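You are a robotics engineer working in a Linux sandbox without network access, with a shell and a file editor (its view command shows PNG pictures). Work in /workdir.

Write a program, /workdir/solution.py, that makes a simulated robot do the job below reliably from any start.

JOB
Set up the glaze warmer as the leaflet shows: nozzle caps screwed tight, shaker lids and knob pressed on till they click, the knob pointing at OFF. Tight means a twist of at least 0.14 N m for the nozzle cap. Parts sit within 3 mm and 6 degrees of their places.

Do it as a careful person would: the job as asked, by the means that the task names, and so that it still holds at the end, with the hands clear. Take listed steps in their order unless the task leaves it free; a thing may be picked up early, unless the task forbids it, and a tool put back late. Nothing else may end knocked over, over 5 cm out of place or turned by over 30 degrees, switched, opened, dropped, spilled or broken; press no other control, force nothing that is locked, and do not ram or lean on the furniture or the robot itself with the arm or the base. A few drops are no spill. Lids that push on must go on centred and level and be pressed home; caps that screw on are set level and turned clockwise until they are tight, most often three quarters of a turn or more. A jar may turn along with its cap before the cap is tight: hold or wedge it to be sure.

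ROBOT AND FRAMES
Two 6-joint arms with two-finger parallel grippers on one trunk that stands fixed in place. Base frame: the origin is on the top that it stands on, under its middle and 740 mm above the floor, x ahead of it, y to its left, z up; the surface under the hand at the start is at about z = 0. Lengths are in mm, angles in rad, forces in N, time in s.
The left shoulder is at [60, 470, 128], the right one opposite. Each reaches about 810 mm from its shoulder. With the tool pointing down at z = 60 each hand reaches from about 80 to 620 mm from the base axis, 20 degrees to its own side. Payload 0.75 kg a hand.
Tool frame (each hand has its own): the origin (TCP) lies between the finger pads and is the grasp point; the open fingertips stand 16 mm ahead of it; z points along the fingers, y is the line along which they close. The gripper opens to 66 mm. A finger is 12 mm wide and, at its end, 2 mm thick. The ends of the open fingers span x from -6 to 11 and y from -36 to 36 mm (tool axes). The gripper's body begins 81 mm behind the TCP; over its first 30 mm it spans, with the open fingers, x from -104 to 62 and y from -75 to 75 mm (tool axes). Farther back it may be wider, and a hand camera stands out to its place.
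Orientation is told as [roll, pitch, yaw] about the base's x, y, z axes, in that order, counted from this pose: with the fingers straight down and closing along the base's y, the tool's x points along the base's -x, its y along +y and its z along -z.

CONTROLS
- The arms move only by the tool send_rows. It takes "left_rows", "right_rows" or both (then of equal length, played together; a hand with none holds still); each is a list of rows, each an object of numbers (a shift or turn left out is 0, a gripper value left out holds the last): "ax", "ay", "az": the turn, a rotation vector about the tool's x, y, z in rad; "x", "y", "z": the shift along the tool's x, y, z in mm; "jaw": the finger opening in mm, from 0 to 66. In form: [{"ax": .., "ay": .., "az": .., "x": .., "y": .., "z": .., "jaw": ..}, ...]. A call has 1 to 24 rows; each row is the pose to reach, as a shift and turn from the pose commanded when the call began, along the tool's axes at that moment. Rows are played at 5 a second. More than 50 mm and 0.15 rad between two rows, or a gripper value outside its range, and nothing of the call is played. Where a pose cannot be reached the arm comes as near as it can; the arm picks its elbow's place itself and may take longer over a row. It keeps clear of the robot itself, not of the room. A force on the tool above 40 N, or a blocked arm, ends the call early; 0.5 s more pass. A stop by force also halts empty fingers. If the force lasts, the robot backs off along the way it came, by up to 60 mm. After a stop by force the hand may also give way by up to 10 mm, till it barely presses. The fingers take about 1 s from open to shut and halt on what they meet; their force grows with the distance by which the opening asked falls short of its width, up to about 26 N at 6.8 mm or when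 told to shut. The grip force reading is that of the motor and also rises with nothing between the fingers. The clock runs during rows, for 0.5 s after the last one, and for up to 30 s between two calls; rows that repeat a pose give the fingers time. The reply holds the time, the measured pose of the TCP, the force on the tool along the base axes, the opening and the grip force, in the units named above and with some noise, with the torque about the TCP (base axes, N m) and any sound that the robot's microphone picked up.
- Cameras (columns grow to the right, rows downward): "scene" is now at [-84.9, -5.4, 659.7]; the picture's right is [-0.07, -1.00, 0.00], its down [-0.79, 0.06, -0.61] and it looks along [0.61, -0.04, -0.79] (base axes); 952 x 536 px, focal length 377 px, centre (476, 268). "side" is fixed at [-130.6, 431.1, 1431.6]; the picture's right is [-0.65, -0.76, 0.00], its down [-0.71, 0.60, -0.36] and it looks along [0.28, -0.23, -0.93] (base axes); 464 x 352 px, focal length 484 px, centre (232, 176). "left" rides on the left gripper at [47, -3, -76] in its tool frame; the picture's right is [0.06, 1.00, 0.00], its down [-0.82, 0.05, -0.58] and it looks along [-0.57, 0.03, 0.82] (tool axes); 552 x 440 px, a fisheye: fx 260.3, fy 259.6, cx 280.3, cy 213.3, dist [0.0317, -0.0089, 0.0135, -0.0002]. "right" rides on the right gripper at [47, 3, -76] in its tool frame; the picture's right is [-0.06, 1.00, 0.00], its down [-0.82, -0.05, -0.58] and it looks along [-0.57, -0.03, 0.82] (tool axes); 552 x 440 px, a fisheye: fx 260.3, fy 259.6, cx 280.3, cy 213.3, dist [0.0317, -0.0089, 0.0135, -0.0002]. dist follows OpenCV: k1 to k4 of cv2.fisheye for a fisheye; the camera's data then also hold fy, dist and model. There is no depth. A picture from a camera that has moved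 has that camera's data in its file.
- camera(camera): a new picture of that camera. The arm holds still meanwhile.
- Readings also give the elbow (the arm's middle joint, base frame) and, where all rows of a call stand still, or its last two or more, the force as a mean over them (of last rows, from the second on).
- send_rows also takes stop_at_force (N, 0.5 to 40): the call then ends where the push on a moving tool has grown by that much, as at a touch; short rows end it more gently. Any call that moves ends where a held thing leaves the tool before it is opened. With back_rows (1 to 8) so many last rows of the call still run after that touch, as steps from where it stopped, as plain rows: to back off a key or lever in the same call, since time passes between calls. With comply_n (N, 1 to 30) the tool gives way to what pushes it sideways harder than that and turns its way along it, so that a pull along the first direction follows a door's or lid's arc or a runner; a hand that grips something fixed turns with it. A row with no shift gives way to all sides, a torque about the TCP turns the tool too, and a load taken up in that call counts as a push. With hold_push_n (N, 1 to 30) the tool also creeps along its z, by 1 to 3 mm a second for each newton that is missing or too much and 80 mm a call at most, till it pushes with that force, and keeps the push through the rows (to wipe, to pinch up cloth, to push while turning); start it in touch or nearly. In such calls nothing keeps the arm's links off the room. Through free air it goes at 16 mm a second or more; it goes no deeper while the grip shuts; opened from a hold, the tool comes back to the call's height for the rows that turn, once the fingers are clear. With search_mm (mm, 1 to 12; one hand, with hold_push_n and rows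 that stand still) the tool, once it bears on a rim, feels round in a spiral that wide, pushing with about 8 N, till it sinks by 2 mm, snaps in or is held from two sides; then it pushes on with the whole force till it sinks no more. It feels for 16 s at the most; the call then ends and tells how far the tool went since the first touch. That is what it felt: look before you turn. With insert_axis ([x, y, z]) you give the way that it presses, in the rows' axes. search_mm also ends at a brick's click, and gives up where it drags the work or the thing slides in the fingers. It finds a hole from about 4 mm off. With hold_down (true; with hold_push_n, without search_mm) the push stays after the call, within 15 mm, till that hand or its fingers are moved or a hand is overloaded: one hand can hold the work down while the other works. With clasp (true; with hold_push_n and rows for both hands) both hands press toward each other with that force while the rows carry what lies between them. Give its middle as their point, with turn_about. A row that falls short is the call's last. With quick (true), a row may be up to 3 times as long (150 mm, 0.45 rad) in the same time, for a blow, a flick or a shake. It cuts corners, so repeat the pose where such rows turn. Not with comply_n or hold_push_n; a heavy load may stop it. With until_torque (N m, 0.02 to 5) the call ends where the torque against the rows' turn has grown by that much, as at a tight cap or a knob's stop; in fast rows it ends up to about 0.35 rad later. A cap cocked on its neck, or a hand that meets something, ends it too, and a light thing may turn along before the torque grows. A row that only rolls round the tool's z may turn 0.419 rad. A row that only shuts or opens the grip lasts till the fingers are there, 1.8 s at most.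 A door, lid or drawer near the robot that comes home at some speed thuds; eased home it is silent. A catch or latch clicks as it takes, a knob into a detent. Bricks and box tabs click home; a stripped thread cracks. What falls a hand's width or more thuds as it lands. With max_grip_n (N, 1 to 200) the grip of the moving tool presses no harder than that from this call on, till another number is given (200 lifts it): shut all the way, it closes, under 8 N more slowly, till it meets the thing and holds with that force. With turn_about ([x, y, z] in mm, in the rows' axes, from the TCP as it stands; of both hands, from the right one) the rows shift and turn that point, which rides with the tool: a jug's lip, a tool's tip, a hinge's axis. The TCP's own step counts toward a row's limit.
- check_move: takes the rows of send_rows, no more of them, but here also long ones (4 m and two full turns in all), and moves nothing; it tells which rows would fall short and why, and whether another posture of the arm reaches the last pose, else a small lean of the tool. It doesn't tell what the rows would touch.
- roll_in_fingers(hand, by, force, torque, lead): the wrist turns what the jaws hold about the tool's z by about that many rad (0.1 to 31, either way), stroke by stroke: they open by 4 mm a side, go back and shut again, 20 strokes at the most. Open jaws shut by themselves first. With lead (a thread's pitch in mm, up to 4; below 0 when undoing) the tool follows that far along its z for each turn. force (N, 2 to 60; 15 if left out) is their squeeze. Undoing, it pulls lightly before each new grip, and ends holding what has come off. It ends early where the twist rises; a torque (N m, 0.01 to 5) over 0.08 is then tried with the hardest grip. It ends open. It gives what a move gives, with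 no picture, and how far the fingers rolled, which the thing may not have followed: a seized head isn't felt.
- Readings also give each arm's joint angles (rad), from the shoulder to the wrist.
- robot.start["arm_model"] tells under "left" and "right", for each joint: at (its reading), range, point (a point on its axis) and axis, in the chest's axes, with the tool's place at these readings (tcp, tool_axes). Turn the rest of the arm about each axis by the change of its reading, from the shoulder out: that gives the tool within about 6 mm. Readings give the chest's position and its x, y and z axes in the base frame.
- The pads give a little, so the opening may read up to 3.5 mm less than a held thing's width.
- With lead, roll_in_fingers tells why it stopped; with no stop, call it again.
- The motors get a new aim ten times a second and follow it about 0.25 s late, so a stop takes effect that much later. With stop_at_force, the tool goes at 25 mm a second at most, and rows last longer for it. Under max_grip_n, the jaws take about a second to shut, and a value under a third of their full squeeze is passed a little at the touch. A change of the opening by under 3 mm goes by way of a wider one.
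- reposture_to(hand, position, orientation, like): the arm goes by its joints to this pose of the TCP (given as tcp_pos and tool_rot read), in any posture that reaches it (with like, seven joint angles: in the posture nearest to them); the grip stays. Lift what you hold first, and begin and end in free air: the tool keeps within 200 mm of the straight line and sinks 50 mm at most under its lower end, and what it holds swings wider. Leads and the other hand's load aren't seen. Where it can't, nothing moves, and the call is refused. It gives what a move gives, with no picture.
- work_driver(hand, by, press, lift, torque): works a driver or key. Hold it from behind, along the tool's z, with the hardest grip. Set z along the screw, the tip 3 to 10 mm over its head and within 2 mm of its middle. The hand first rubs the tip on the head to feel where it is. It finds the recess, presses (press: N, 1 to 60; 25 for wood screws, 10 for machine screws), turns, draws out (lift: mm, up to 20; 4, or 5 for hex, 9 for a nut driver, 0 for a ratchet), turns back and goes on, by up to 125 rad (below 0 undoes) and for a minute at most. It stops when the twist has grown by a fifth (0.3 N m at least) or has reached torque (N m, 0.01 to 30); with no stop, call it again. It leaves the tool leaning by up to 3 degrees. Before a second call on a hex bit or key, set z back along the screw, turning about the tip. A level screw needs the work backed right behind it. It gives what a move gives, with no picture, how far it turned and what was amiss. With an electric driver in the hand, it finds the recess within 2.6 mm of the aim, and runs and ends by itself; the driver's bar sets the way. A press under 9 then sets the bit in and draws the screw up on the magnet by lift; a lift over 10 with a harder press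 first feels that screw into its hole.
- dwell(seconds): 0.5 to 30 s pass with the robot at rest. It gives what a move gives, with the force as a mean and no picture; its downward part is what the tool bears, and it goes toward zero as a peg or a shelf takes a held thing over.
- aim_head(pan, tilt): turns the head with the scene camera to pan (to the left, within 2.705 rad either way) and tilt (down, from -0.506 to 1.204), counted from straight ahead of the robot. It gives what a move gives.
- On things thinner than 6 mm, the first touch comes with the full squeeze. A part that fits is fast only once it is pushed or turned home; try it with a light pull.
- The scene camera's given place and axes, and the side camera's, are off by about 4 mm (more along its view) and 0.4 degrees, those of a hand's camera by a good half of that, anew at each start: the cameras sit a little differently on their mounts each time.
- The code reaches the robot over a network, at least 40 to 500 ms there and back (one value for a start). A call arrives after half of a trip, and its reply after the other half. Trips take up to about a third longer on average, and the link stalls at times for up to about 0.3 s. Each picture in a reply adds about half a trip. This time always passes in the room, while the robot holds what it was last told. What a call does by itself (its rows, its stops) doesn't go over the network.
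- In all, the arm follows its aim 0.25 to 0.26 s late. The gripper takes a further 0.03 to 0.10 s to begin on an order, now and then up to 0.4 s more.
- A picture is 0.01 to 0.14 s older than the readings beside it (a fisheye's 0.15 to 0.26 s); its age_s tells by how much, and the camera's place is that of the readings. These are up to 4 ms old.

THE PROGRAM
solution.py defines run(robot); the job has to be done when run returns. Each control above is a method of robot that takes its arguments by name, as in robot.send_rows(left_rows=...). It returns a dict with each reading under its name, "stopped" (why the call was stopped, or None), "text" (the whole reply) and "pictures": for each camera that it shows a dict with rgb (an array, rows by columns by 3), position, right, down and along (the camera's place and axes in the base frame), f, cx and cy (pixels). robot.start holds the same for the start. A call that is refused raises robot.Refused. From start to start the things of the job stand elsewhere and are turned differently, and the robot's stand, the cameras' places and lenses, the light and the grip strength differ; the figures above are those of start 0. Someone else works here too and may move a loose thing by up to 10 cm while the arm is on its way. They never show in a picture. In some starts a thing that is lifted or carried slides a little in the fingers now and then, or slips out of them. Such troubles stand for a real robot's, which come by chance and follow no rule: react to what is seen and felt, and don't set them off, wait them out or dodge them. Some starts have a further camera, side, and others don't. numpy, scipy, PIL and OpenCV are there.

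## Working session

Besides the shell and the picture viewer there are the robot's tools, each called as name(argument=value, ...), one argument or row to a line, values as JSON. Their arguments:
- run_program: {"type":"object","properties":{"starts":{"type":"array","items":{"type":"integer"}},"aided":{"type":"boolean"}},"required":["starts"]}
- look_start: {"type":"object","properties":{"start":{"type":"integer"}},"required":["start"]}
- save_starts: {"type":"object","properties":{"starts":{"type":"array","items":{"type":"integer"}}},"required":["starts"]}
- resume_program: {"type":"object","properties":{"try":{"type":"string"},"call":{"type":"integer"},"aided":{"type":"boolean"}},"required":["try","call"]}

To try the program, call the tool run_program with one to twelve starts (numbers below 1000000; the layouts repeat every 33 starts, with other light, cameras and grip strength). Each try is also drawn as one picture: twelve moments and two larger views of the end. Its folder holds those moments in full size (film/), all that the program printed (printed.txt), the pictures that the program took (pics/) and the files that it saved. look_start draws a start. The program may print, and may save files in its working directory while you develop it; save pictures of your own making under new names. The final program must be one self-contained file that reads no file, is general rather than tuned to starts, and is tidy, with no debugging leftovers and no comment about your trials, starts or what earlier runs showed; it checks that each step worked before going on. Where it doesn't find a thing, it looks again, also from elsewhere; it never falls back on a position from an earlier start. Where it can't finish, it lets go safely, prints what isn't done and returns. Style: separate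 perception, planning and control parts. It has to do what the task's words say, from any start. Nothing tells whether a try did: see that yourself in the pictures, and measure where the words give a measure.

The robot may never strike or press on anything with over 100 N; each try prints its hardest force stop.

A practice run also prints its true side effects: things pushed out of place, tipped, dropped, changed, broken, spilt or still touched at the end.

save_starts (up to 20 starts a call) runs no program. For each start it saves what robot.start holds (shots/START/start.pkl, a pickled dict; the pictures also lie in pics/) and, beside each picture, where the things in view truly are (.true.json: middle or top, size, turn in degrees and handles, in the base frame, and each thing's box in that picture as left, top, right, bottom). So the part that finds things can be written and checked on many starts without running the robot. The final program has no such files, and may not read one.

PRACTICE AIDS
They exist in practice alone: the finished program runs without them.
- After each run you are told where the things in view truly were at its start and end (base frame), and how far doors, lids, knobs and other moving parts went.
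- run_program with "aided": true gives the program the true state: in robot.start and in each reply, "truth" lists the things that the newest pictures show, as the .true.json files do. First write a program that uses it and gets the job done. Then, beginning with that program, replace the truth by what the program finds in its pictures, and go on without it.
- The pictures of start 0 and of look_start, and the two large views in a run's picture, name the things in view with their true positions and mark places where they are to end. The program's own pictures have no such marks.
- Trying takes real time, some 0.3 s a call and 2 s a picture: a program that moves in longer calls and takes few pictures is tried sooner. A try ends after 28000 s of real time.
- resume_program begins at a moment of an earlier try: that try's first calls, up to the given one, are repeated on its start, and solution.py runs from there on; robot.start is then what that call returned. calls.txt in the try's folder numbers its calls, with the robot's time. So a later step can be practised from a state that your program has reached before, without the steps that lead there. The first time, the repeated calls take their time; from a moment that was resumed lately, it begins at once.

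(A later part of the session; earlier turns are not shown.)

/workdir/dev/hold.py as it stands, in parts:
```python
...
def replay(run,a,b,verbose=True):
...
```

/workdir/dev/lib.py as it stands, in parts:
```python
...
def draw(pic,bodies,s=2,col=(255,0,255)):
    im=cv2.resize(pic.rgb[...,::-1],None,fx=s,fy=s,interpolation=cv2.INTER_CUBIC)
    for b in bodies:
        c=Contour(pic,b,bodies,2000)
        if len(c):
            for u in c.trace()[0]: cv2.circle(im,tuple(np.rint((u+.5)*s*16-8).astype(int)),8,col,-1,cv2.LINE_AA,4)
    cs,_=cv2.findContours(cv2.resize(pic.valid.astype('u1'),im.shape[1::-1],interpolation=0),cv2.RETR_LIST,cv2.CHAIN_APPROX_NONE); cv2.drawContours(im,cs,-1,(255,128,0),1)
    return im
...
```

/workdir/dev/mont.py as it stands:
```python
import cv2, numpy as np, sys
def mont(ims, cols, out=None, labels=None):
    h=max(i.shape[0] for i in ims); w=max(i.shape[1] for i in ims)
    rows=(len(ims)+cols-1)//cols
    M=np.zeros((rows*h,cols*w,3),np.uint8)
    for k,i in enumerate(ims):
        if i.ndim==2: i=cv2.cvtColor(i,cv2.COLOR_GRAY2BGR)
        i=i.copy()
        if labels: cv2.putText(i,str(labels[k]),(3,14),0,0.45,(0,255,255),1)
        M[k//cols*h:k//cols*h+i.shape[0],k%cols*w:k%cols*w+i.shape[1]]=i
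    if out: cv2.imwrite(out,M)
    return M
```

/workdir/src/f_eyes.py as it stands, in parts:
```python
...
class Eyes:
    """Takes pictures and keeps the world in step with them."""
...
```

```bash
cd /workdir; cat src/c_picture.py; cat dev/hold.py; cat dev/lib.py; cat dev/view.py
```

```text
# ======================================================================================
# Perception: pictures, and fitting poses to their edges
# ======================================================================================

def sample(image, pixels):
    """The image's values at pixel positions of shape (n, m, 2), interpolated."""
    return cv2.remap(image, pixels.astype(np.float32), None, cv2.INTER_LINEAR, borderMode=cv2.BORDER_REPLICATE)


def nearest(image, pixels):
    """The image's values at the pixels nearest to these positions."""
    return image[np.clip(pixels[..., 1] + 0.5, 0, image.shape[0] - 1).astype(np.int32),
                 np.clip(pixels[..., 0] + 0.5, 0, image.shape[1] - 1).astype(np.int32)]


def disc(radius):
    return cv2.getStructuringElement(cv2.MORPH_ELLIPSE, (2 * int(radius) + 1,) * 2)


def tones_of(rgb):
    """Log brightness and two log colour ratios, freed of the camera's exposure and colour cast by
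    means of the table top and the board."""
    logs = np.log(cv2.GaussianBlur(rgb.astype(np.float32), (0, 0), 0.55) + 12)
    tones = np.dstack([logs.mean(2), logs[..., 0] - logs[..., 1], logs[..., 1] - logs[..., 2]])
    offsets = np.vstack([tones[::4, ::4].reshape(-1, 3) - known for known in GROUND_TONES])
    offsets = offsets[abs(offsets[:, 0]) < 0.7]
    cast_ = np.zeros(3)
    for width in (0.04, 0.04, 0.03, 0.03, 0.025, 0.025, 0.025):
        weights = np.exp(-0.5 * (length(offsets[:, 1:] - cast_[1:]) / width) ** 2)
        cast_ = weights @ offsets / (weights.sum() + 20)
    return tones - cast_.astype(np.float32)


class Palette:
    """How likely each colour is for each material, tabulated over a grid of tones."""
    LOW, CELL, COUNT = np.array([2.6, -0.9, -0.7]), np.array([0.1, 0.02, 0.025]), (36, 105, 92)

    def __init__(self):
        tones = (self.LOW + self.CELL * lattice(*map(range, self.COUNT))).astype(np.float32)
        density = np.full((len(tones), UNKNOWN + 1), 0.1, np.float32)
        for material, share, *numbers in COLOURS:
            mean, deviation = np.float32(numbers[:3]), np.float32(numbers[3:])
            distance = (((tones - mean) / deviation) ** 2).sum(1)
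            density[:, material] += share / (15 * deviation.prod()) * (1 + distance / 8) ** -5.5
        density[:, UNKNOWN] = density.max(1)
        self.log = np.log(density)
        self.plausible = np.minimum(1, 3 * np.sqrt(density / density[:, UNKNOWN:]))

    def index(self, tones):
        cells = np.clip(np.rint((tones - self.LOW) / self.CELL), 0, np.array(self.COUNT) - 1).astype(np.int32)
        return np.ravel_multi_index(tuple(cells.transpose(2, 0, 1)), self.COUNT).astype(np.int32)


PALETTE = Palette()


def camera_pose(data):
    u, _, v = np.linalg.svd(np.array([data["right"], data["down"], data["along"]]).T)
    return pose(u @ v, data["position"])


class Picture:
    """One camera picture with its lens and the camera's pose (x right, y down, z along the view)."""

    def __init__(self, data):
        self.rgb = np.asarray(data["rgb"])
        self.size = np.array(self.rgb.shape[1::-1])
        self.focal = np.float32([data["f"], data.get("fy", data["f"])])
        self.lens = np.float32(data["dist"]) if data.get("model") == "fisheye" else None
        self.middle = np.float32([data["cx"], data["cy"]]) - (0.5 if self.lens is None else 0)
        self.pose = camera_pose(data)
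        self.doubt = spread(0.5 * DEG, 5)
        self.valid = np.ones(self.rgb.shape[:2], bool)
        if self.lens is not None:
            rows, columns = np.indices(self.valid.shape)
            self.valid = np.hypot(columns - self.middle[0], rows - self.middle[1]) < FISHEYE_CIRCLE
        self.colours = PALETTE.index(tones_of(self.rgb))
        red, green, blue = self.rgb.astype(np.float32).transpose(2, 0, 1)
        self.contrast = np.dstack([(red + green + blue) / 3 + 30, 2 * (red - green), 1.5 * ((red + green) / 2 - blue)])

    @property
    def eye(self):
        return self.pose[:3, 3]

    def _bend(self, angle):
        square = angle * angle
        k1, k2, k3, k4 = self.lens
        return angle * (1 + square * (k1 + square * (k2 + square * (k3 + square * k4))))

    def project(self, points):
        return self.image_of((points - self.eye) @ self.pose[:3, :3])

    def image_of(self, local):
        if self.lens is None:
            scale = 1 / np.maximum(local[..., 2], 1e-3)
        else:
            radius = np.maximum(np.hypot(local[..., 0], local[..., 1]), 1e-9)
            scale = self._bend(np.arctan2(radius, local[..., 2])) / radius
        return local[..., :2] * scale[..., None] * self.focal + self.middle

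    def rays(self, pixels):
        flat = (pixels - self.middle) / self.focal
        radius = np.maximum(length(flat), 1e-9)
        if self.lens is None:
            angle = np.arctan(radius)
        else:
            angle = target = np.minimum(radius, 1.6)
            for _ in range(7):
                angle = angle * target / self._bend(angle)
        local = np.concatenate([flat * (np.sin(angle) / radius)[..., None], np.cos(angle)[..., None]], axis=-1)
        return local @ self.pose[:3, :3].T

    def shows(self, pixels):
        """Whether these pixels lie in the usable part of the picture."""
        index = np.clip(np.rint(pixels), 0, self.size - 1).astype(int)
        return np.all((pixels > 2) & (pixels < self.size - 3), axis=-1) & self.valid[index[..., 1], index[..., 0]]

    def scale_at(self, point):
        """Pixels per mm at a point."""
        offset = point - self.eye
        return self.focal[0] / max(length(offset) if self.lens is not None else offset @ self.pose[:3, 2], 1)


class Contour:
    """The lines that a body draws in a picture, and the picture's edges beside them."""
    STEP = 0.5

    def __init__(self, picture, body, others=(), limit=260):
        self.picture, self.body = picture, body
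        points, spans = body.outline(picture.eye)
        pixels = picture.project(points)
        extent = length(picture.project(points + 0.1 * spans) - pixels) * 10
        keep = np.flatnonzero(picture.shows(pixels) & (extent > 0.05))
        total = extent[keep].sum()
        if len(keep) > limit:
            keep = keep[np.unique(np.searchsorted(np.cumsum(extent[keep]), (np.arange(limit) + 0.5) * total / limit))]
            extent = np.maximum(extent, total / limit)
        sight = points[keep] - picture.eye
        depth, _ = cast([body] + [other for other in others if other is not body], picture.eye, unit(sight))
        keep = keep[depth > length(sight) - 1.5]
        self.points = carry(inverse(body.pose), points[keep])
        self.tangents = unit(spans[keep]) @ body.pose[:3, :3]
        self.extent = extent[keep]
        self.pixels, self.normals = self.trace()
        beside = self.pixels[:, None] + np.array([[-1.0], [1.0]]) * self.normals[:, None]
        self.materials = cast([body], picture.eye, picture.rays(beside.reshape(-1, 2)))[1].reshape(-1, 2)

    def __len__(self):
        return len(self.points)

    def trace(self):
        """Pixel positions and unit normals of the contour's pieces at the present poses."""
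        pixels = self.picture.project(carry(self.body.pose, self.points))
        along = unit(self.picture.project(carry(self.body.pose, self.points + 0.1 * self.tangents)) - pixels)
        return pixels, along[:, ::-1] * [1, -1]

    def scan(self, reach):
        """Finds the edges within `reach` pixels across each piece: their offsets and strengths (0 to 1)."""
        self.pixels, self.normals = self.trace()
        steps = np.arange(-reach - 1.5, reach + 1.6, self.STEP)
        across = self.pixels[:, None] + steps[:, None] * self.normals[:, None]
        along = (self.normals[:, ::-1] * [1, -1])[:, None]
        values = sum(sample(self.picture.contrast, across + shift * along) for shift in (-1.2, 0, 1.2)) / 3
        slope = length(values[:, 4:] + values[:, 3:-1] - values[:, 1:-3] - values[:, :-4]) / 3
        before, here, after = slope[:, :-2], slope[:, 1:-1], slope[:, 2:]
        peak = (here > before) & (here >= after) & self.picture.shows(across[:, 3:-3])
        self.offsets = steps[3:-3] + peak * self.STEP * (after - before) / np.maximum(4 * here - 2 * (before + after), 1e-6)
        self.strengths = peak * here ** 2 / (here ** 2 + (EDGE_SLOPE * values[:, 3:-3, 0]) ** 2)
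        colours = nearest(self.picture.colours, across)
        # Close to a camera things lie in the gripper's shade, so their colours tell less.
        leeway = np.clip(130 / length(carry(self.body.pose, self.points) - self.picture.eye) - 0.5, 0.1, 0.7)[:, None]
        for side, beside in enumerate((colours[:, :-6], colours[:, 6:])):
            own, other = self.materials[:, side, None], self.materials[:, 1 - side, None]
            self.strengths *= np.where(own >= 0, leeway + (1 - leeway) * PALETTE.plausible[beside, own],
                                       1 - 0.3 * PALETTE.plausible[beside, other])

    def match(self, blur):
        """For each piece, the way to its likeliest edge (pixels), the weight of that match, and how
        the piece moves across the picture per mm."""
        points, moved, rates = displacement(self)
        gaps = self.offsets - moved[:, None]
        odds = self.strengths ** 2 * np.exp(-0.5 * (gaps / blur) ** 2)
        total = odds.sum(1) + 1e-9
        return points, (odds * gaps).sum(1) / total, total / (total + 0.1), rates

    def support(self, blur=1.2):
        """The share of the contour that lies on edges of the picture.  Creases may well be invisible."""
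        if not len(self):
            return 0.0
        self.scan(2.5)
        found = (np.minimum(1.5 * self.strengths, 1) * np.exp(-0.5 * (self.offsets / blur) ** 2)).max(1)
        return float(np.average(found, weights=self.extent * np.where(np.equal(*self.materials.T), 0.15 + 0.5 * found, 1)))


class Holes:
    """The dark holes in a lid's top as they show in a picture; they are matched like a contour."""
    GRID = lattice(np.arange(-20, 20, 0.25), np.arange(-20, 20, 0.25), [LID_TOP]).reshape(160, 160, 3)

    def __init__(self, picture, body):
        self.picture, self.body, self.points = picture, body, np.zeros((0, 3))
        pixels = picture.project(carry(body.pose, self.GRID))
        grey = sample(picture.contrast, pixels)[..., 0]
        shade = cv2.GaussianBlur(grey, (0, 0), 2.5) / cv2.GaussianBlur(grey, (0, 0), 6)
        ringed = cv2.erode(cv2.GaussianBlur(grey, (0, 0), 2), disc(9) - np.pad(disc(7), 2)) > 1.03 * grey
        spots = self.GRID[(shade == cv2.erode(shade, disc(8))) & (shade < 0.96) & ringed & picture.shows(pixels)]
        if len(spots) < 12:
            return
        offsets = (spots - spots[:, None]) @ [1, 1j, 0]
        radii = np.minimum(np.rint(abs(offsets) / HOLE_PITCH), 2) * HOLE_PITCH
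        phases = np.angle((radii * np.exp(12j * np.angle(offsets))).sum(1, keepdims=True)) / 12
        ideal = radii * np.exp(1j * (np.angle(offsets) - wrapped(np.angle(offsets) - phases, np.pi / 6)))
        closeness = np.maximum(1.8 - abs(ideal - offsets), 0)
        middle = closeness.sum(1).argmax()
        found = closeness[middle] > 0
        if found.sum() >= 14:
            self.points = np.repeat([(hole.real, hole.imag, LID_TOP) for hole in ideal[middle, found]], 2, axis=0)
            self.pixels = np.repeat(picture.project(carry(body.pose, spots[found])), 2, axis=0)
            self.normals, self.extent = np.tile(np.eye(2), (found.sum(), 1)), np.full(len(self.points), np.inf)

    def __len__(self):
        return len(self.points)

    def match(self, blur):
        points, moved, rates = displacement(self)
        return points, -moved, 3 / (1 + (moved / (2 * blur)) ** 2), rates


def displacement(contour):
    """Where a contour's points are now, how far they have moved across it in the picture since it was
    scanned, and how far they move per mm."""
    points = carry(contour.body.pose, contour.points)
    pixels = contour.picture.project(points[:, None] + np.r_[[[0, 0, 0]], 0.05 * np.eye(3)])
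    moved = np.einsum("nij,nj->ni", pixels - contour.pixels[:, None], contour.normals)
    return points, moved[:, 0], (moved[:, 1:] - moved[:, :1]) / 0.05


def fit(pairs, free, scenery, blurs, ties=(), means=None):
    """Moves the `free` pictures and bodies so that the contours of the (picture, body) `pairs` come to
    lie on edges.  Their poses (or `means`) and doubts are the prior and are replaced by the result.
    `blurs` are the match widths in pixels, coarse to fine.  A tie is (body, function) where the function gives
    the gradient and the value, in standard deviations, of a quantity that should be zero."""
    slots = {id(item): slice(6 * k, 6 * k + 6) for k, item in enumerate(free)}
    priors = [(item, (means or {}).get(item, item.pose), np.linalg.inv(item.doubt)) for item in free]
    for blur in blurs:
        contours = [Contour(picture, body, scenery, 700 if len(body.solids) > 5 else 220) for picture, body in pairs]
        contours = [contour for contour in contours if len(contour) > 3]
        for contour in contours:
            contour.scan(np.ceil(2.5 * blur + 1))
        contours += filter(len, (Holes(picture, body) for picture, body in pairs
                                 if body.solids is LID.solids and picture.scale_at(body.pose[:3, 3]) > 1.3))
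        for _ in range(4):
            matrix, pull = np.zeros((6 * len(free),) * 2), np.zeros(6 * len(free))
            for item, mean, information in priors:
                slot = slots[id(item)]
                matrix[slot, slot] += information
                pull[slot] -= information @ twist_between(mean, item.pose)
            for item, function in ties:
                gradient, value = function(item)
                slot = slots[id(item)]
                matrix[slot, slot] += np.outer(gradient, gradient)
                pull[slot] -= gradient * value
            for contour in contours:
                points, gaps, weights, rates = contour.match(blur)
                rows = np.zeros((len(points), len(pull)))
                for item, sign in ((contour.body, 1), (contour.picture, -1)):
                    if id(item) in slots:
                        rows[:, slots[id(item)]] = sign * np.c_[cross(points - item.pose[:3, 3], rates), rates]
                weights = weights * np.minimum(contour.extent / 8, 1) / (0.3 + 0.25 * blur) ** 2
                matrix += rows.T @ (rows * weights[:, None])
                pull += rows.T @ (gaps * weights)
            step = np.linalg.solve(matrix, pull)
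            for item in free:
                item.pose = twisted(item.pose, step[slots[id(item)]])
    covariance = np.linalg.inv(matrix)
    for item in free:
        item.doubt = covariance[slots[id(item)], slots[id(item)]]

"""replays looks of a run with the current code: python3 dev/hold.py run first last"""
import sys; sys.path.insert(0,'/workdir/dev')
from view import *
import lib
np.set_printoptions(formatter={'float':lambda x:'%5.1f'%x})
UN=np.r_[DEG,DEG,DEG,1,1,1]
def replay(run,a,b,verbose=True):
    d,log,sn,files=load_run(run); W=World(log[0][2]); pl=[t['centre'] for t in log[0][2]['truth'] if t['name']=='well plate'][0]; org=np.array([pl[0]-45,pl[1]-285,0])
    class R:
        def camera(s,camera):
            data=dict(log[k][2]['pictures'][camera]); data['rgb']=cv2.imread(files[sn[k]['npic']-1])[...,::-1].copy(); return {'pictures':{camera:data}}
    E=Eyes(R(),W); ks=[k for k in sn if a<=k<=b]; s=sn[ks[0]]; W.warmer.pose,W.leaflet.pose=s['warmer'],s['leaflet']; W.warmer.known=W.leaflet.known=True; ims={}
    for t,q in zip(W.parts,s['parts']):
        t.pose,t.known,t.seated=q[:3]; t.doubt=spread([.1*DEG,.1*DEG,DEG],[1,1,.15]) if tilt_of(t.pose)<.02 and not t.seated else spread(DEG,1.5)
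        if len(q)>3: t.doubt=q[3]
    for h in W.hands:
        for k in [k for k in sn if k<=a and sn[k]['cam']==h.name][-12:]:
            s=sn[k]; h.mount=s['mount']; h.drift.learn(s['joints'],(h.drift.at(s['joints']),h.drift.doubt(s['joints'])+spread(DEG,3)),(twist_between(h.chain.forward(s['joints']),s['pose']@inverse(h.mount)),spread(.3*DEG,1)))
    for k in ks:
        s=sn[k]; j=k
        while log[j][0]=='camera': j-=1
        for h in W.hands: h.read(log[j][2])
        h,=[x for x in W.hands if x.name==s['cam']]
        if s['load'] is not None and not h.load:
            while log[j][2].get(h.name+'_finger_gap',0)<h.gap+3: j-=1
            q=h.joints; h.read(log[j][2]); h.take_hold(W.parts[s['load']]); h.joints,h.gap=q,s['gap']
        if s['load'] is None and h.load: t=h.load; h.load=None; t.seated=s['parts'][W.parts.index(t)][2]; t.doubt=spread(1.5*DEG,2)
        p=E.look(h,[W.parts[i] for i in s['focus']])
        if h.load: h.load.pose=h.tool@h.hold
        ims[k]=draw(p,[W.warmer]+[t for t in W.parts if t.known],1.5) if len(sys.argv)>4 and str(k) in sys.argv[4].split(',') else None
        for t in [h.load] if h.load else [W.parts[i] for i in s['focus']]:
            c=[x for x in log[k][2]['truth'] if NAMES.get(x['name']) is t.kind]
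            if not c: continue
            me=carry(inverse(W.warmer.pose),t.centre)+org; x=min(c,key=lambda x:length(me-x['centre']))
            print(k,t.kind.name[:6],'sup %.2f w %.2f'%(t.support,W.warmer.support),'err',me-x['centre'],'tilt %.1f %d'%(tilt_of(t.pose)/DEG,x['tilt']),*(['yaw %.1f'%wrapped(heading((inverse(W.warmer.pose)@t.pose)[:3,0])/DEG-x['yaw'],90)] if t.kind.folds<9 else []),*(['hold',twist_between(h.seized,h.hold)/UN,'S' if h.seized is h.hold else ''] if h.load else []))
    ims=[i for i in ims.values() if i is not None]
    if ims: mont(ims,2,'/workdir/v/a.png')
if __name__=='__main__': replay(sys.argv[1],int(sys.argv[2]),int(sys.argv[3]))
import pickle,time,glob,sys
sys.path.insert(0,'/workdir/dev')
from mont import mont
for _f in sorted(glob.glob('/workdir/src/*.py')): exec(compile(open(_f).read(),_f,'exec'))
np.set_printoptions(precision=2,suppress=True,linewidth=200)
def tool_pose(r,h):
    a=r[h+'_tool_rot']; return pose(turn(Z*a[2])@turn(Y*a[1])@turn(X*a[0])@DOWN,r[h+'_tcp_pos'])
def draw(pic,bodies,s=2,col=(255,0,255)):
    im=cv2.resize(pic.rgb[...,::-1],None,fx=s,fy=s,interpolation=cv2.INTER_CUBIC)
    for b in bodies:
        c=Contour(pic,b,bodies,2000)
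        if len(c):
            for u in c.trace()[0]: cv2.circle(im,tuple(np.rint((u+.5)*s*16-8).astype(int)),8,col,-1,cv2.LINE_AA,4)
    cs,_=cv2.findContours(cv2.resize(pic.valid.astype('u1'),im.shape[1::-1],interpolation=0),cv2.RETR_LIST,cv2.CHAIN_APPROX_NONE); cv2.drawContours(im,cs,-1,(255,128,0),1)
    return im
NAMES={'water insert':INSERT,'well plate':PLATE,'dial thermometer':THERMOMETER,'nozzle cap':CAP,'shaker lid':LID,'heat knob':KNOB,**{k.name.replace(' ',' glaze '):k for k in BOTTLES},**{k.name.replace(' ',' sugar '):k for k in SHAKERS}}
def versus(part,truth):
    c=[t for t in truth if NAMES.get(t['name']) is part.kind]
    if not c: return None
    t=min(c,key=lambda t:length(part.centre-t['centre']))
    yaw=wrapped(heading(part.pose[:3,0])/DEG-t['yaw']+90*(part.kind is KNOB),360/part.kind.folds) if part.kind.folds<9 and t['tilt']<20 else 0
    return np.r_[part.centre-t['centre'],tilt_of(part.pose)/DEG-t['tilt'],yaw],t
"""python3 dev/view.py run call[,call..] [crop x0,y0,x1,y1] [scale] [raw]"""
import sys; sys.path.insert(0,'/workdir/dev')
from lib import *
import functools
@functools.cache
def load_run(run):
    d,=glob.glob(f'/workdir/runs/{run.split("_")[0]}_start{run.split("_")[1]}'); log,sn=pickle.load(open(d+'/log.pkl','rb'))
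    files=sorted(f for f in glob.glob(d+'/pics/*.png') if '/000_' not in f)
    return d,log,{s['n']:s for s in sn},files
def snap(run,n):
    d,log,sn,files=load_run(run); s=sn[n]; data=dict(log[n][2]['pictures'][s['cam']]); data['rgb']=cv2.imread(files[s['npic']-1])[...,::-1].copy()
    p=Picture(data); p.pose=s['pose']; p.doubt=s['doubt']
    kinds=(INSERT, PLATE, *BOTTLES, *SHAKERS, KNOB, THERMOMETER, *[CAP, LID] * 3)
    parts=[Thing(k,q[0]) for k,q in zip(kinds,s['parts'])]
    for t,q in zip(parts,s['parts']): t.known,t.seated=q[1:3]
    return p,s,parts,Thing(WARMER,s['warmer'])
if __name__=='__main__':
    a=sys.argv; crop=[int(x) for x in a[3].split(',')] if len(a)>3 and a[3]!='-' else [0,0,552,440]; sc=float(a[4]) if len(a)>4 else 1; mode=a[5] if len(a)>5 else 'd'
    ims=[]
    for n in a[2].split(','):
        run=a[1]
        if ':' in n: run,n=n.split(':')
        p,s,parts,w=snap(run,int(n))
        for m in mode:
            im=draw(p,[w]+[t for t in parts if t.known] if m=='d' else [],sc); im=im[int(crop[1]*sc):int(crop[3]*sc),int(crop[0]*sc):int(crop[2]*sc)].copy(); cv2.putText(im,n,(4,16),0,.55,(0,255,255),2); ims.append(im)
    k=max(1,min(len(ims),1700//ims[0].shape[1])); ims+=[ims[0]*0]*(-len(ims)%k)
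    cv2.imwrite('/workdir/v/a.png',np.vstack([np.hstack(ims[i:i+k]) for i in range(0,len(ims),k)]))
```

```bash
cd /workdir; export OMP_NUM_THREADS=1; (python3 dev/det.py 1 6 7 12 13 19 22 28 31 33 > /tmp/det.txt 2>&1 &); python3 dev/hold.py 005_13 26 150 2>&1 | cut -c1-150; sed -n 1,60p dev/ed.py
```

```text
26 water  sup 0.85 w 0.87 err [  1.7  -1.4  -4.5] tilt 13.5 13 yaw -0.3
28 water  sup 0.71 w nan err [  1.0  -0.7  -3.3] tilt 13.4 13 yaw -0.0
34 water  sup 0.65 w nan err [  1.1  -0.2  -3.9] tilt 13.3 13 yaw 0.4 hold [ -0.2  -0.8   0.1  -0.8   1.0   1.9] 
36 water  sup 0.77 w 0.86 err [ -0.1  -0.5  -1.1] tilt 1.5 2 yaw -0.1 hold [  0.3  -0.2  -0.5  -0.0  -0.2   1.2] 
41 water  sup 0.71 w 0.84 err [  0.4  -0.5  -1.1] tilt 0.7 0 yaw 0.1 hold [  0.7  -0.4  -0.3  -0.2  -0.5   0.9] 
46 water  sup 0.81 w 0.84 err [ -0.4  -0.7  -0.9] tilt 0.8 0 yaw 0.3 hold [  0.3  -0.3  -0.5   0.1  -0.5   1.1] 
51 water  sup 0.72 w 0.82 err [  0.3  -0.7  -0.9] tilt 0.9 0 yaw 0.2 hold [  0.4  -0.7  -0.4  -0.6  -0.2   1.4] 
56 water  sup 0.72 w 0.84 err [ -0.3  -0.9  -0.5] tilt 0.3 0 yaw 0.2 hold [  0.4  -0.5  -0.4  -0.4  -0.6   1.1] 
62 water  sup 0.74 w 0.86 err [ -0.1  -0.5  -1.2] tilt 1.2 0 yaw -0.1 hold [  0.5  -1.2  -0.1  -1.1  -0.5   1.4] 
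64 water  sup 0.84 w 0.89 err [ -0.7   0.2   1.4] tilt 0.7 0 yaw 0.2 hold [  0.0   0.0   0.0   0.0   0.0   0.0] S
67 water  sup 0.86 w 0.86 err [ -0.9   0.7   2.8] tilt 1.5 0 yaw 0.2
69 well p sup 0.86 w 0.87 err [  0.7  -0.9   0.2] tilt 0.1 0 yaw -0.0
71 well p sup 0.89 w nan err [  1.2  -0.6   0.4] tilt 0.1 0 yaw 0.2
75 well p sup 0.85 w nan err [  0.8  -0.3   0.7] tilt 0.3 0 yaw -0.3 hold [  0.2  -0.2   0.2  -0.4  -0.1  -0.6] 
77 well p sup 0.82 w 0.85 err [ -0.8   0.2   1.0] tilt 0.9 1 yaw -0.1 hold [  0.0  -0.3   0.1  -0.5  -0.1  -0.7] 
83 well p sup 0.63 w 0.85 err [ -1.8  -0.4   0.8] tilt 23.0 23 yaw -1.2 hold [  0.0   0.0   0.0   0.0   0.0   0.0] S
88 well p sup 0.86 w 0.77 err [  0.1  -0.3  -0.6] tilt 2.4 1 yaw 0.3 hold [ -0.0  -0.3  -1.3  -1.2   0.2   0.7] 
93 well p sup 0.84 w 0.74 err [  0.3  -1.2  -1.7] tilt 0.5 1 yaw -0.4 hold [  0.0   0.0   0.0   0.0   0.0   0.0] S
98 well p sup 0.84 w 0.75 err [  0.3  -1.2  -1.2] tilt 0.6 1 yaw -0.1 hold [ -0.0  -0.1  -0.0  -0.0   0.0  -0.0] 
104 well p sup 0.83 w 0.77 err [  0.0  -1.2   0.6] tilt 0.9 1 yaw -0.2 hold [  0.2  -0.0   0.2  -0.1   0.1  -0.3] 
106 well p sup 0.78 w 0.77 err [  0.1  -1.3  -0.7] tilt 0.8 0 yaw -0.1 hold [ -0.0   0.1   0.3   0.1  -0.0  -0.1] 
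109 well p sup 0.69 w 0.84 err [  1.1  -0.4   0.2] tilt 1.9 0 yaw 0.0
112 thermo sup 0.88 w 0.91 err [  1.7  -0.8   0.1] tilt 77.2 77
114 thermo sup 0.96 w 0.85 err [ -0.2  -0.7   0.7] tilt 77.2 77
119 thermo sup 0.96 w nan err [  0.0  -0.0   1.0] tilt 77.3 77 hold [ -0.3  -0.6  -0.2  -1.1   0.5  -0.6] 
121 thermo sup 0.87 w 0.93 err [  0.9   0.2   0.6] tilt 3.0 3 hold [ -0.3  -2.0  -0.3  -2.5   0.5  -1.5] 
127 thermo sup 0.82 w 0.91 err [  0.5   1.1  -0.9] tilt 1.9 3 hold [ -0.5  -3.3  -0.5  -3.4   0.7  -2.6] 
133 thermo sup 0.88 w 0.91 err [  1.3   0.0   0.8] tilt 1.5 2 hold [  0.0   0.0   0.0   0.0   0.0   0.0] S
138 thermo sup 0.87 w 0.90 err [  1.8  -1.1   2.6] tilt 1.1 2 hold [ -0.2   0.3  -0.3   0.4   0.4  -0.0] 
143 thermo sup 0.85 w 0.90 err [  1.9  -0.5   0.4] tilt 1.3 2 hold [ -0.2  -0.0  -0.3   0.1   0.4  -0.1] 
145 thermo sup 0.89 w 0.92 err [  1.9  -0.9   0.6] tilt 2.2 3 hold [ -0.1  -0.1  -0.0  -0.2   0.1  -0.0] 
147 thermo sup 0.92 w 0.91 err [  0.6  -0.1   0.3] tilt 3.1 2 hold [ -0.2  -2.2  -0.1  -1.6   0.2  -1.9] 
150 thermo sup 0.87 w 0.91 err [  0.1  -0.4  -0.5] tilt 1.2 0
def sub(p,a,b):
    import glob
    p,=glob.glob('/workdir/src/'+p+'*.py'); s=open(p).read(); assert s.count(a)==1,(p,a,s.count(a)); open(p,'w').write(s.replace(a,b))
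def between(p,a,b,new):
    import glob
    p,=glob.glob('/workdir/src/'+p+'*.py'); s=open(p).read(); assert s.count(a)==1,(p,a,s.count(a)); i=s.index(a); j=s.index(b,i+1) if b else len(s); open(p,'w').write(s[:i]+new+s[j:])
```

```bash
cd /workdir; export OMP_NUM_THREADS=1; python3 dev/hold.py 005_8 26 127 2>&1 | cut -c1-150;  python3 dev/hold.py 005_13 112 150 119,127,138,145 2>&1 | tail -1; cat /tmp/det.txt | cut -c1-200
```

```text
26 water  sup 0.81 w 0.86 err [  0.8  -0.3  -1.1] tilt 0.6 0 yaw 0.8
28 water  sup 0.74 w nan err [  0.3  -0.4  -0.9] tilt 0.5 0 yaw 0.9
34 water  sup 0.75 w nan err [  0.5  -0.0  -2.9] tilt 2.0 2 yaw -0.2 hold [  0.0   0.0   0.0   0.0   0.0   0.0] S
36 water  sup 0.83 w 0.85 err [  0.5   0.2  -1.3] tilt 3.2 3 yaw 0.8 hold [  1.5   1.0  -0.3   1.2  -1.9  -2.3] 
42 water  sup 0.84 w 0.88 err [  1.0  -0.0  -3.9] tilt 1.9 2 yaw -0.2 hold [  0.8   0.2  -0.2   0.2  -0.9  -0.0] 
47 water  sup 0.88 w 0.87 err [  0.6   0.9  -1.8] tilt 4.7 5 yaw 1.2 hold [  0.0   0.0   0.0   0.0   0.0   0.0] S
53 water  sup 0.88 w 0.84 err [  0.8   0.4  -1.6] tilt 2.2 2 yaw 0.7 hold [  0.3  -0.1   0.0  -0.1  -0.4   0.2] 
59 water  sup 0.79 w 0.84 err [  1.0   0.1  -3.1] tilt 1.2 2 yaw 0.5 hold [ -0.2  -1.4   0.5  -1.8   0.5   0.9] 
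65 water  sup 0.86 w 0.86 err [  1.0   0.8  -1.6] tilt 1.1 1 yaw 1.4 hold [ -0.0  -0.4   0.0  -0.5  -0.0  -0.0] 
67 water  sup 0.76 w 0.85 err [  1.1   0.4  -1.8] tilt 1.5 1 yaw 0.6 hold [ -0.3  -1.3   0.3  -1.7   0.5   0.4] 
73 water  sup 0.78 w 0.81 err [  1.3  -0.3  -2.0] tilt 0.4 1 yaw 0.4 hold [ -0.3  -1.5   0.4  -1.9   0.6   0.6] 
78 water  sup 0.85 w 0.74 err [  1.8  -0.1  -2.1] tilt 0.4 2 yaw 0.4 hold [ -0.0  -1.4   0.4  -1.7   0.2   0.3] 
83 water  sup 0.78 w 0.86 err [  1.2   0.3  -3.1] tilt 1.3 1 yaw 0.8 hold [ -0.2  -1.3   0.3  -1.7   0.5   0.7] 
88 water  sup 0.86 w 0.83 err [  0.3   0.8  -1.6] tilt 0.6 1 yaw 1.2 hold [  0.4  -0.5   0.2  -0.7  -0.6  -0.2] 
94 water  sup 0.85 w 0.83 err [  0.4   0.8  -1.8] tilt 0.8 2 yaw 1.1 hold [  0.5  -0.6   0.2  -0.8  -0.7  -0.1] 
96 water  sup 0.77 w 0.85 err [  1.3   0.3  -2.2] tilt 1.8 2 yaw 0.6 hold [ -0.2  -1.6   0.5  -1.9   0.4   0.7] 
102 water  sup 0.83 w 0.85 err [  0.6   0.3  -2.1] tilt 1.2 1 yaw 0.4 hold [  0.2  -0.5   0.1  -0.7  -0.2   0.2] 
107 water  sup 0.82 w 0.86 err [  0.6   0.4  -1.2] tilt 0.6 2 yaw 0.8 hold [  0.6  -0.7   0.2  -0.9  -0.7  -0.3] 
112 water  sup 0.86 w 0.87 err [  0.9   0.3  -1.9] tilt 0.7 1 yaw 1.2 hold [  0.4  -0.5   0.2  -0.7  -0.5   0.0] 
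117 water  sup 0.80 w 0.85 err [  0.8   0.3  -1.3] tilt 0.3 1 yaw 1.2 hold [  0.5  -0.4   0.2  -0.5  -0.7  -0.2] 
122 water  sup 0.90 w 0.86 err [  0.3   0.3  -2.0] tilt 0.9 1 yaw 1.2 hold [  0.4  -0.6   0.2  -0.7  -0.5   0.1] 
124 water  sup 0.78 w 0.86 err [ -1.5   1.6   0.7] tilt 12.3 16 yaw 1.8 hold [  0.0   0.0   0.0   0.0   0.0   0.0] S
127 water  sup 0.86 w 0.82 err [ -2.7   1.4   2.3] tilt 13.3 16 yaw 1.9
150 thermo sup 0.87 w 0.90 err [  1.1  -0.8  -0.0] tilt 2.2 0
```

View /workdir/v/a.png

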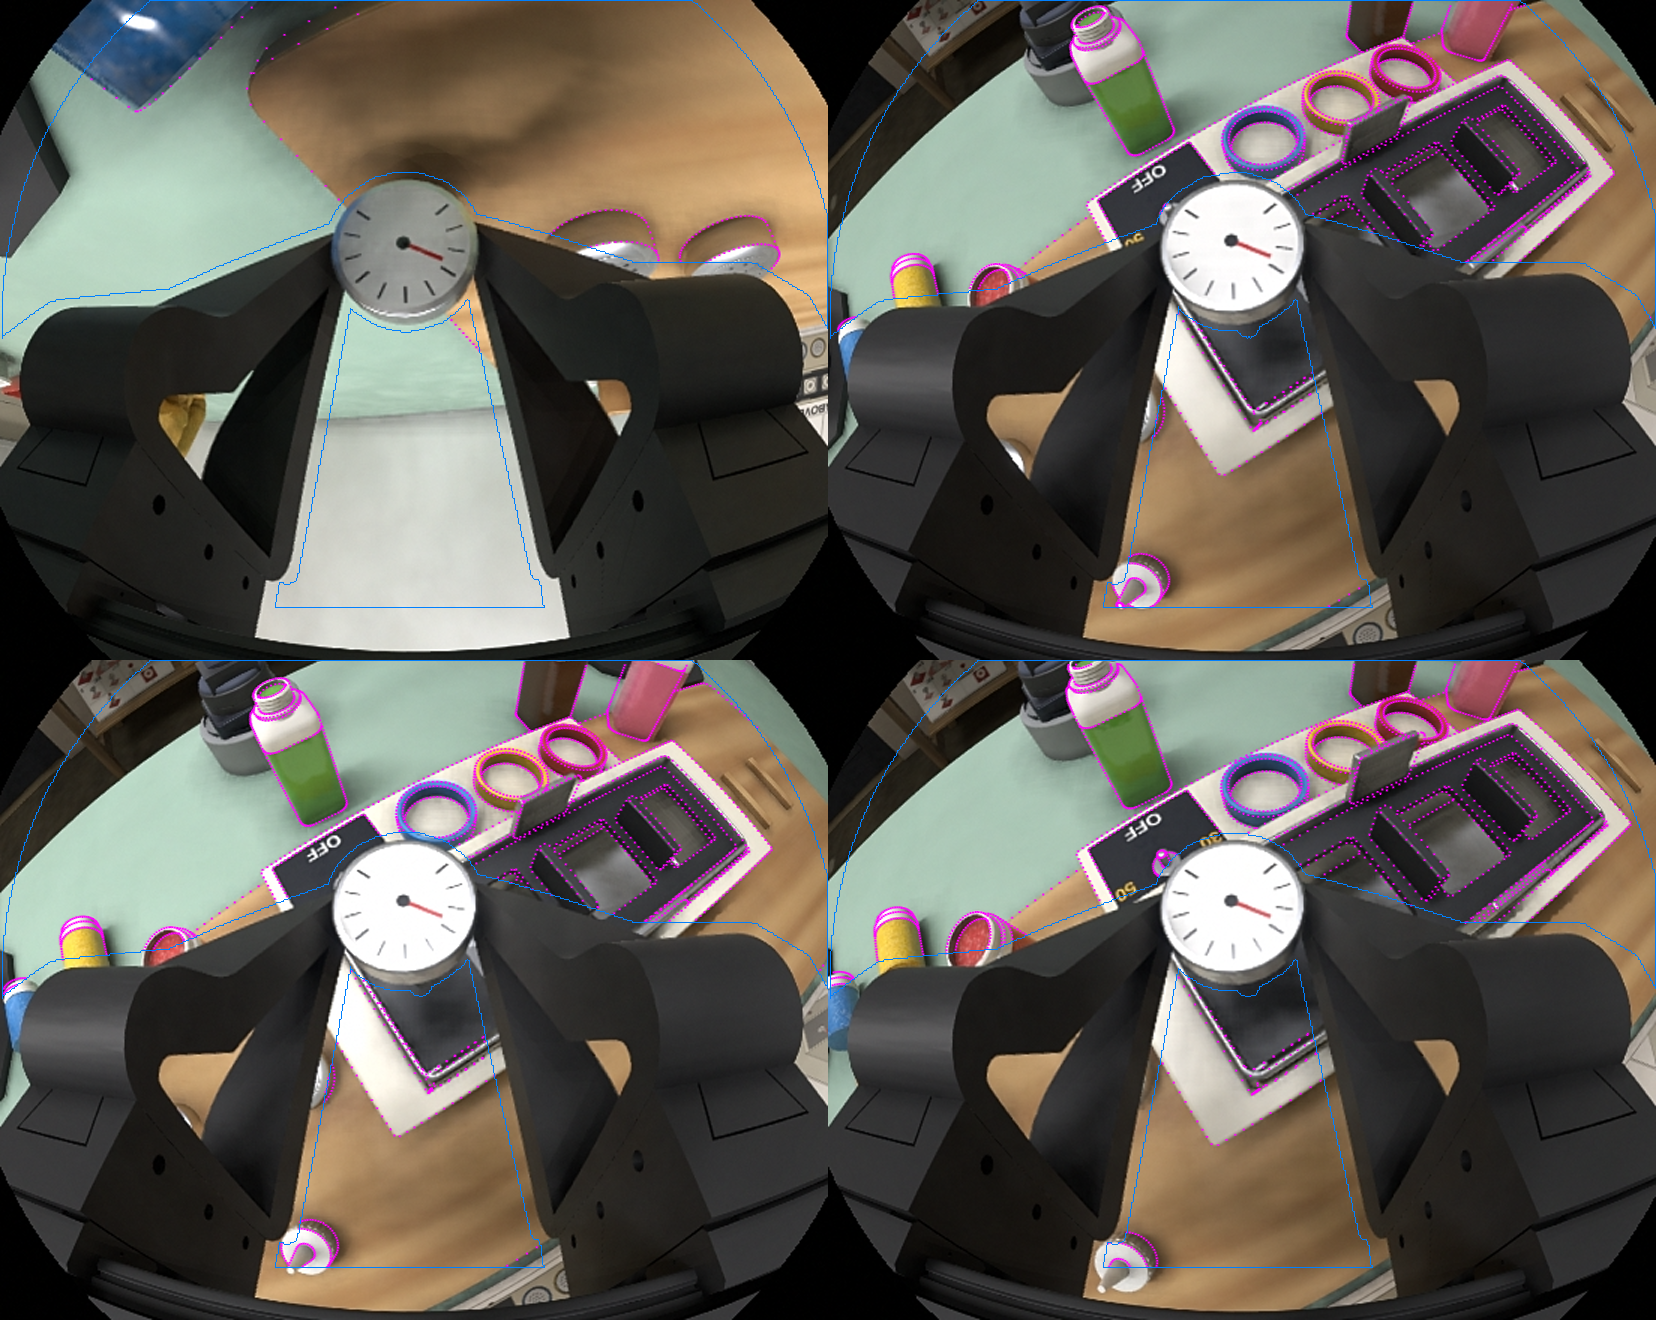

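```bash
cd /workdir; export OMP_NUM_THREADS=1; cat > /tmp/ins.py <<'E'
import sys; sys.path.insert(0,'/workdir/dev')
import hold
from hold import *
import lib
ims=[]
_f=lib.Eyes._follow_load
N=[0]
def f(s,hand,pic):
    v=pic.valid.copy(); _f(s,hand,pic); w=pic.valid; pic.valid=v; N[0]+=1
    if N[0] in eval(sys.argv[2]): ims.append(draw(pic,[hand.load],3)[:1000])
    pic.valid=w
lib.Eyes._follow_load=f
replay(sys.argv[1],26,66)
cv2.imwrite('/workdir/v/a.png',np.vstack(ims))
E
python3 /tmp/ins.py 005_8 [3,7] | tail -3; cat /tmp/det.txt | cut -c1-200
```

```text
53 water  sup 0.88 w 0.84 err [  0.8   0.4  -1.6] tilt 2.2 2 yaw 0.7 hold [  0.3  -0.1   0.0  -0.1  -0.4   0.2] 
59 water  sup 0.79 w 0.84 err [  1.0   0.1  -3.1] tilt 1.2 2 yaw 0.5 hold [ -0.2  -1.4   0.5  -1.8   0.5   0.9] 
65 water  sup 0.86 w 0.86 err [  1.0   0.8  -1.6] tilt 1.1 1 yaw 1.4 hold [ -0.0  -0.4   0.0  -0.5  -0.0  -0.0] 
```

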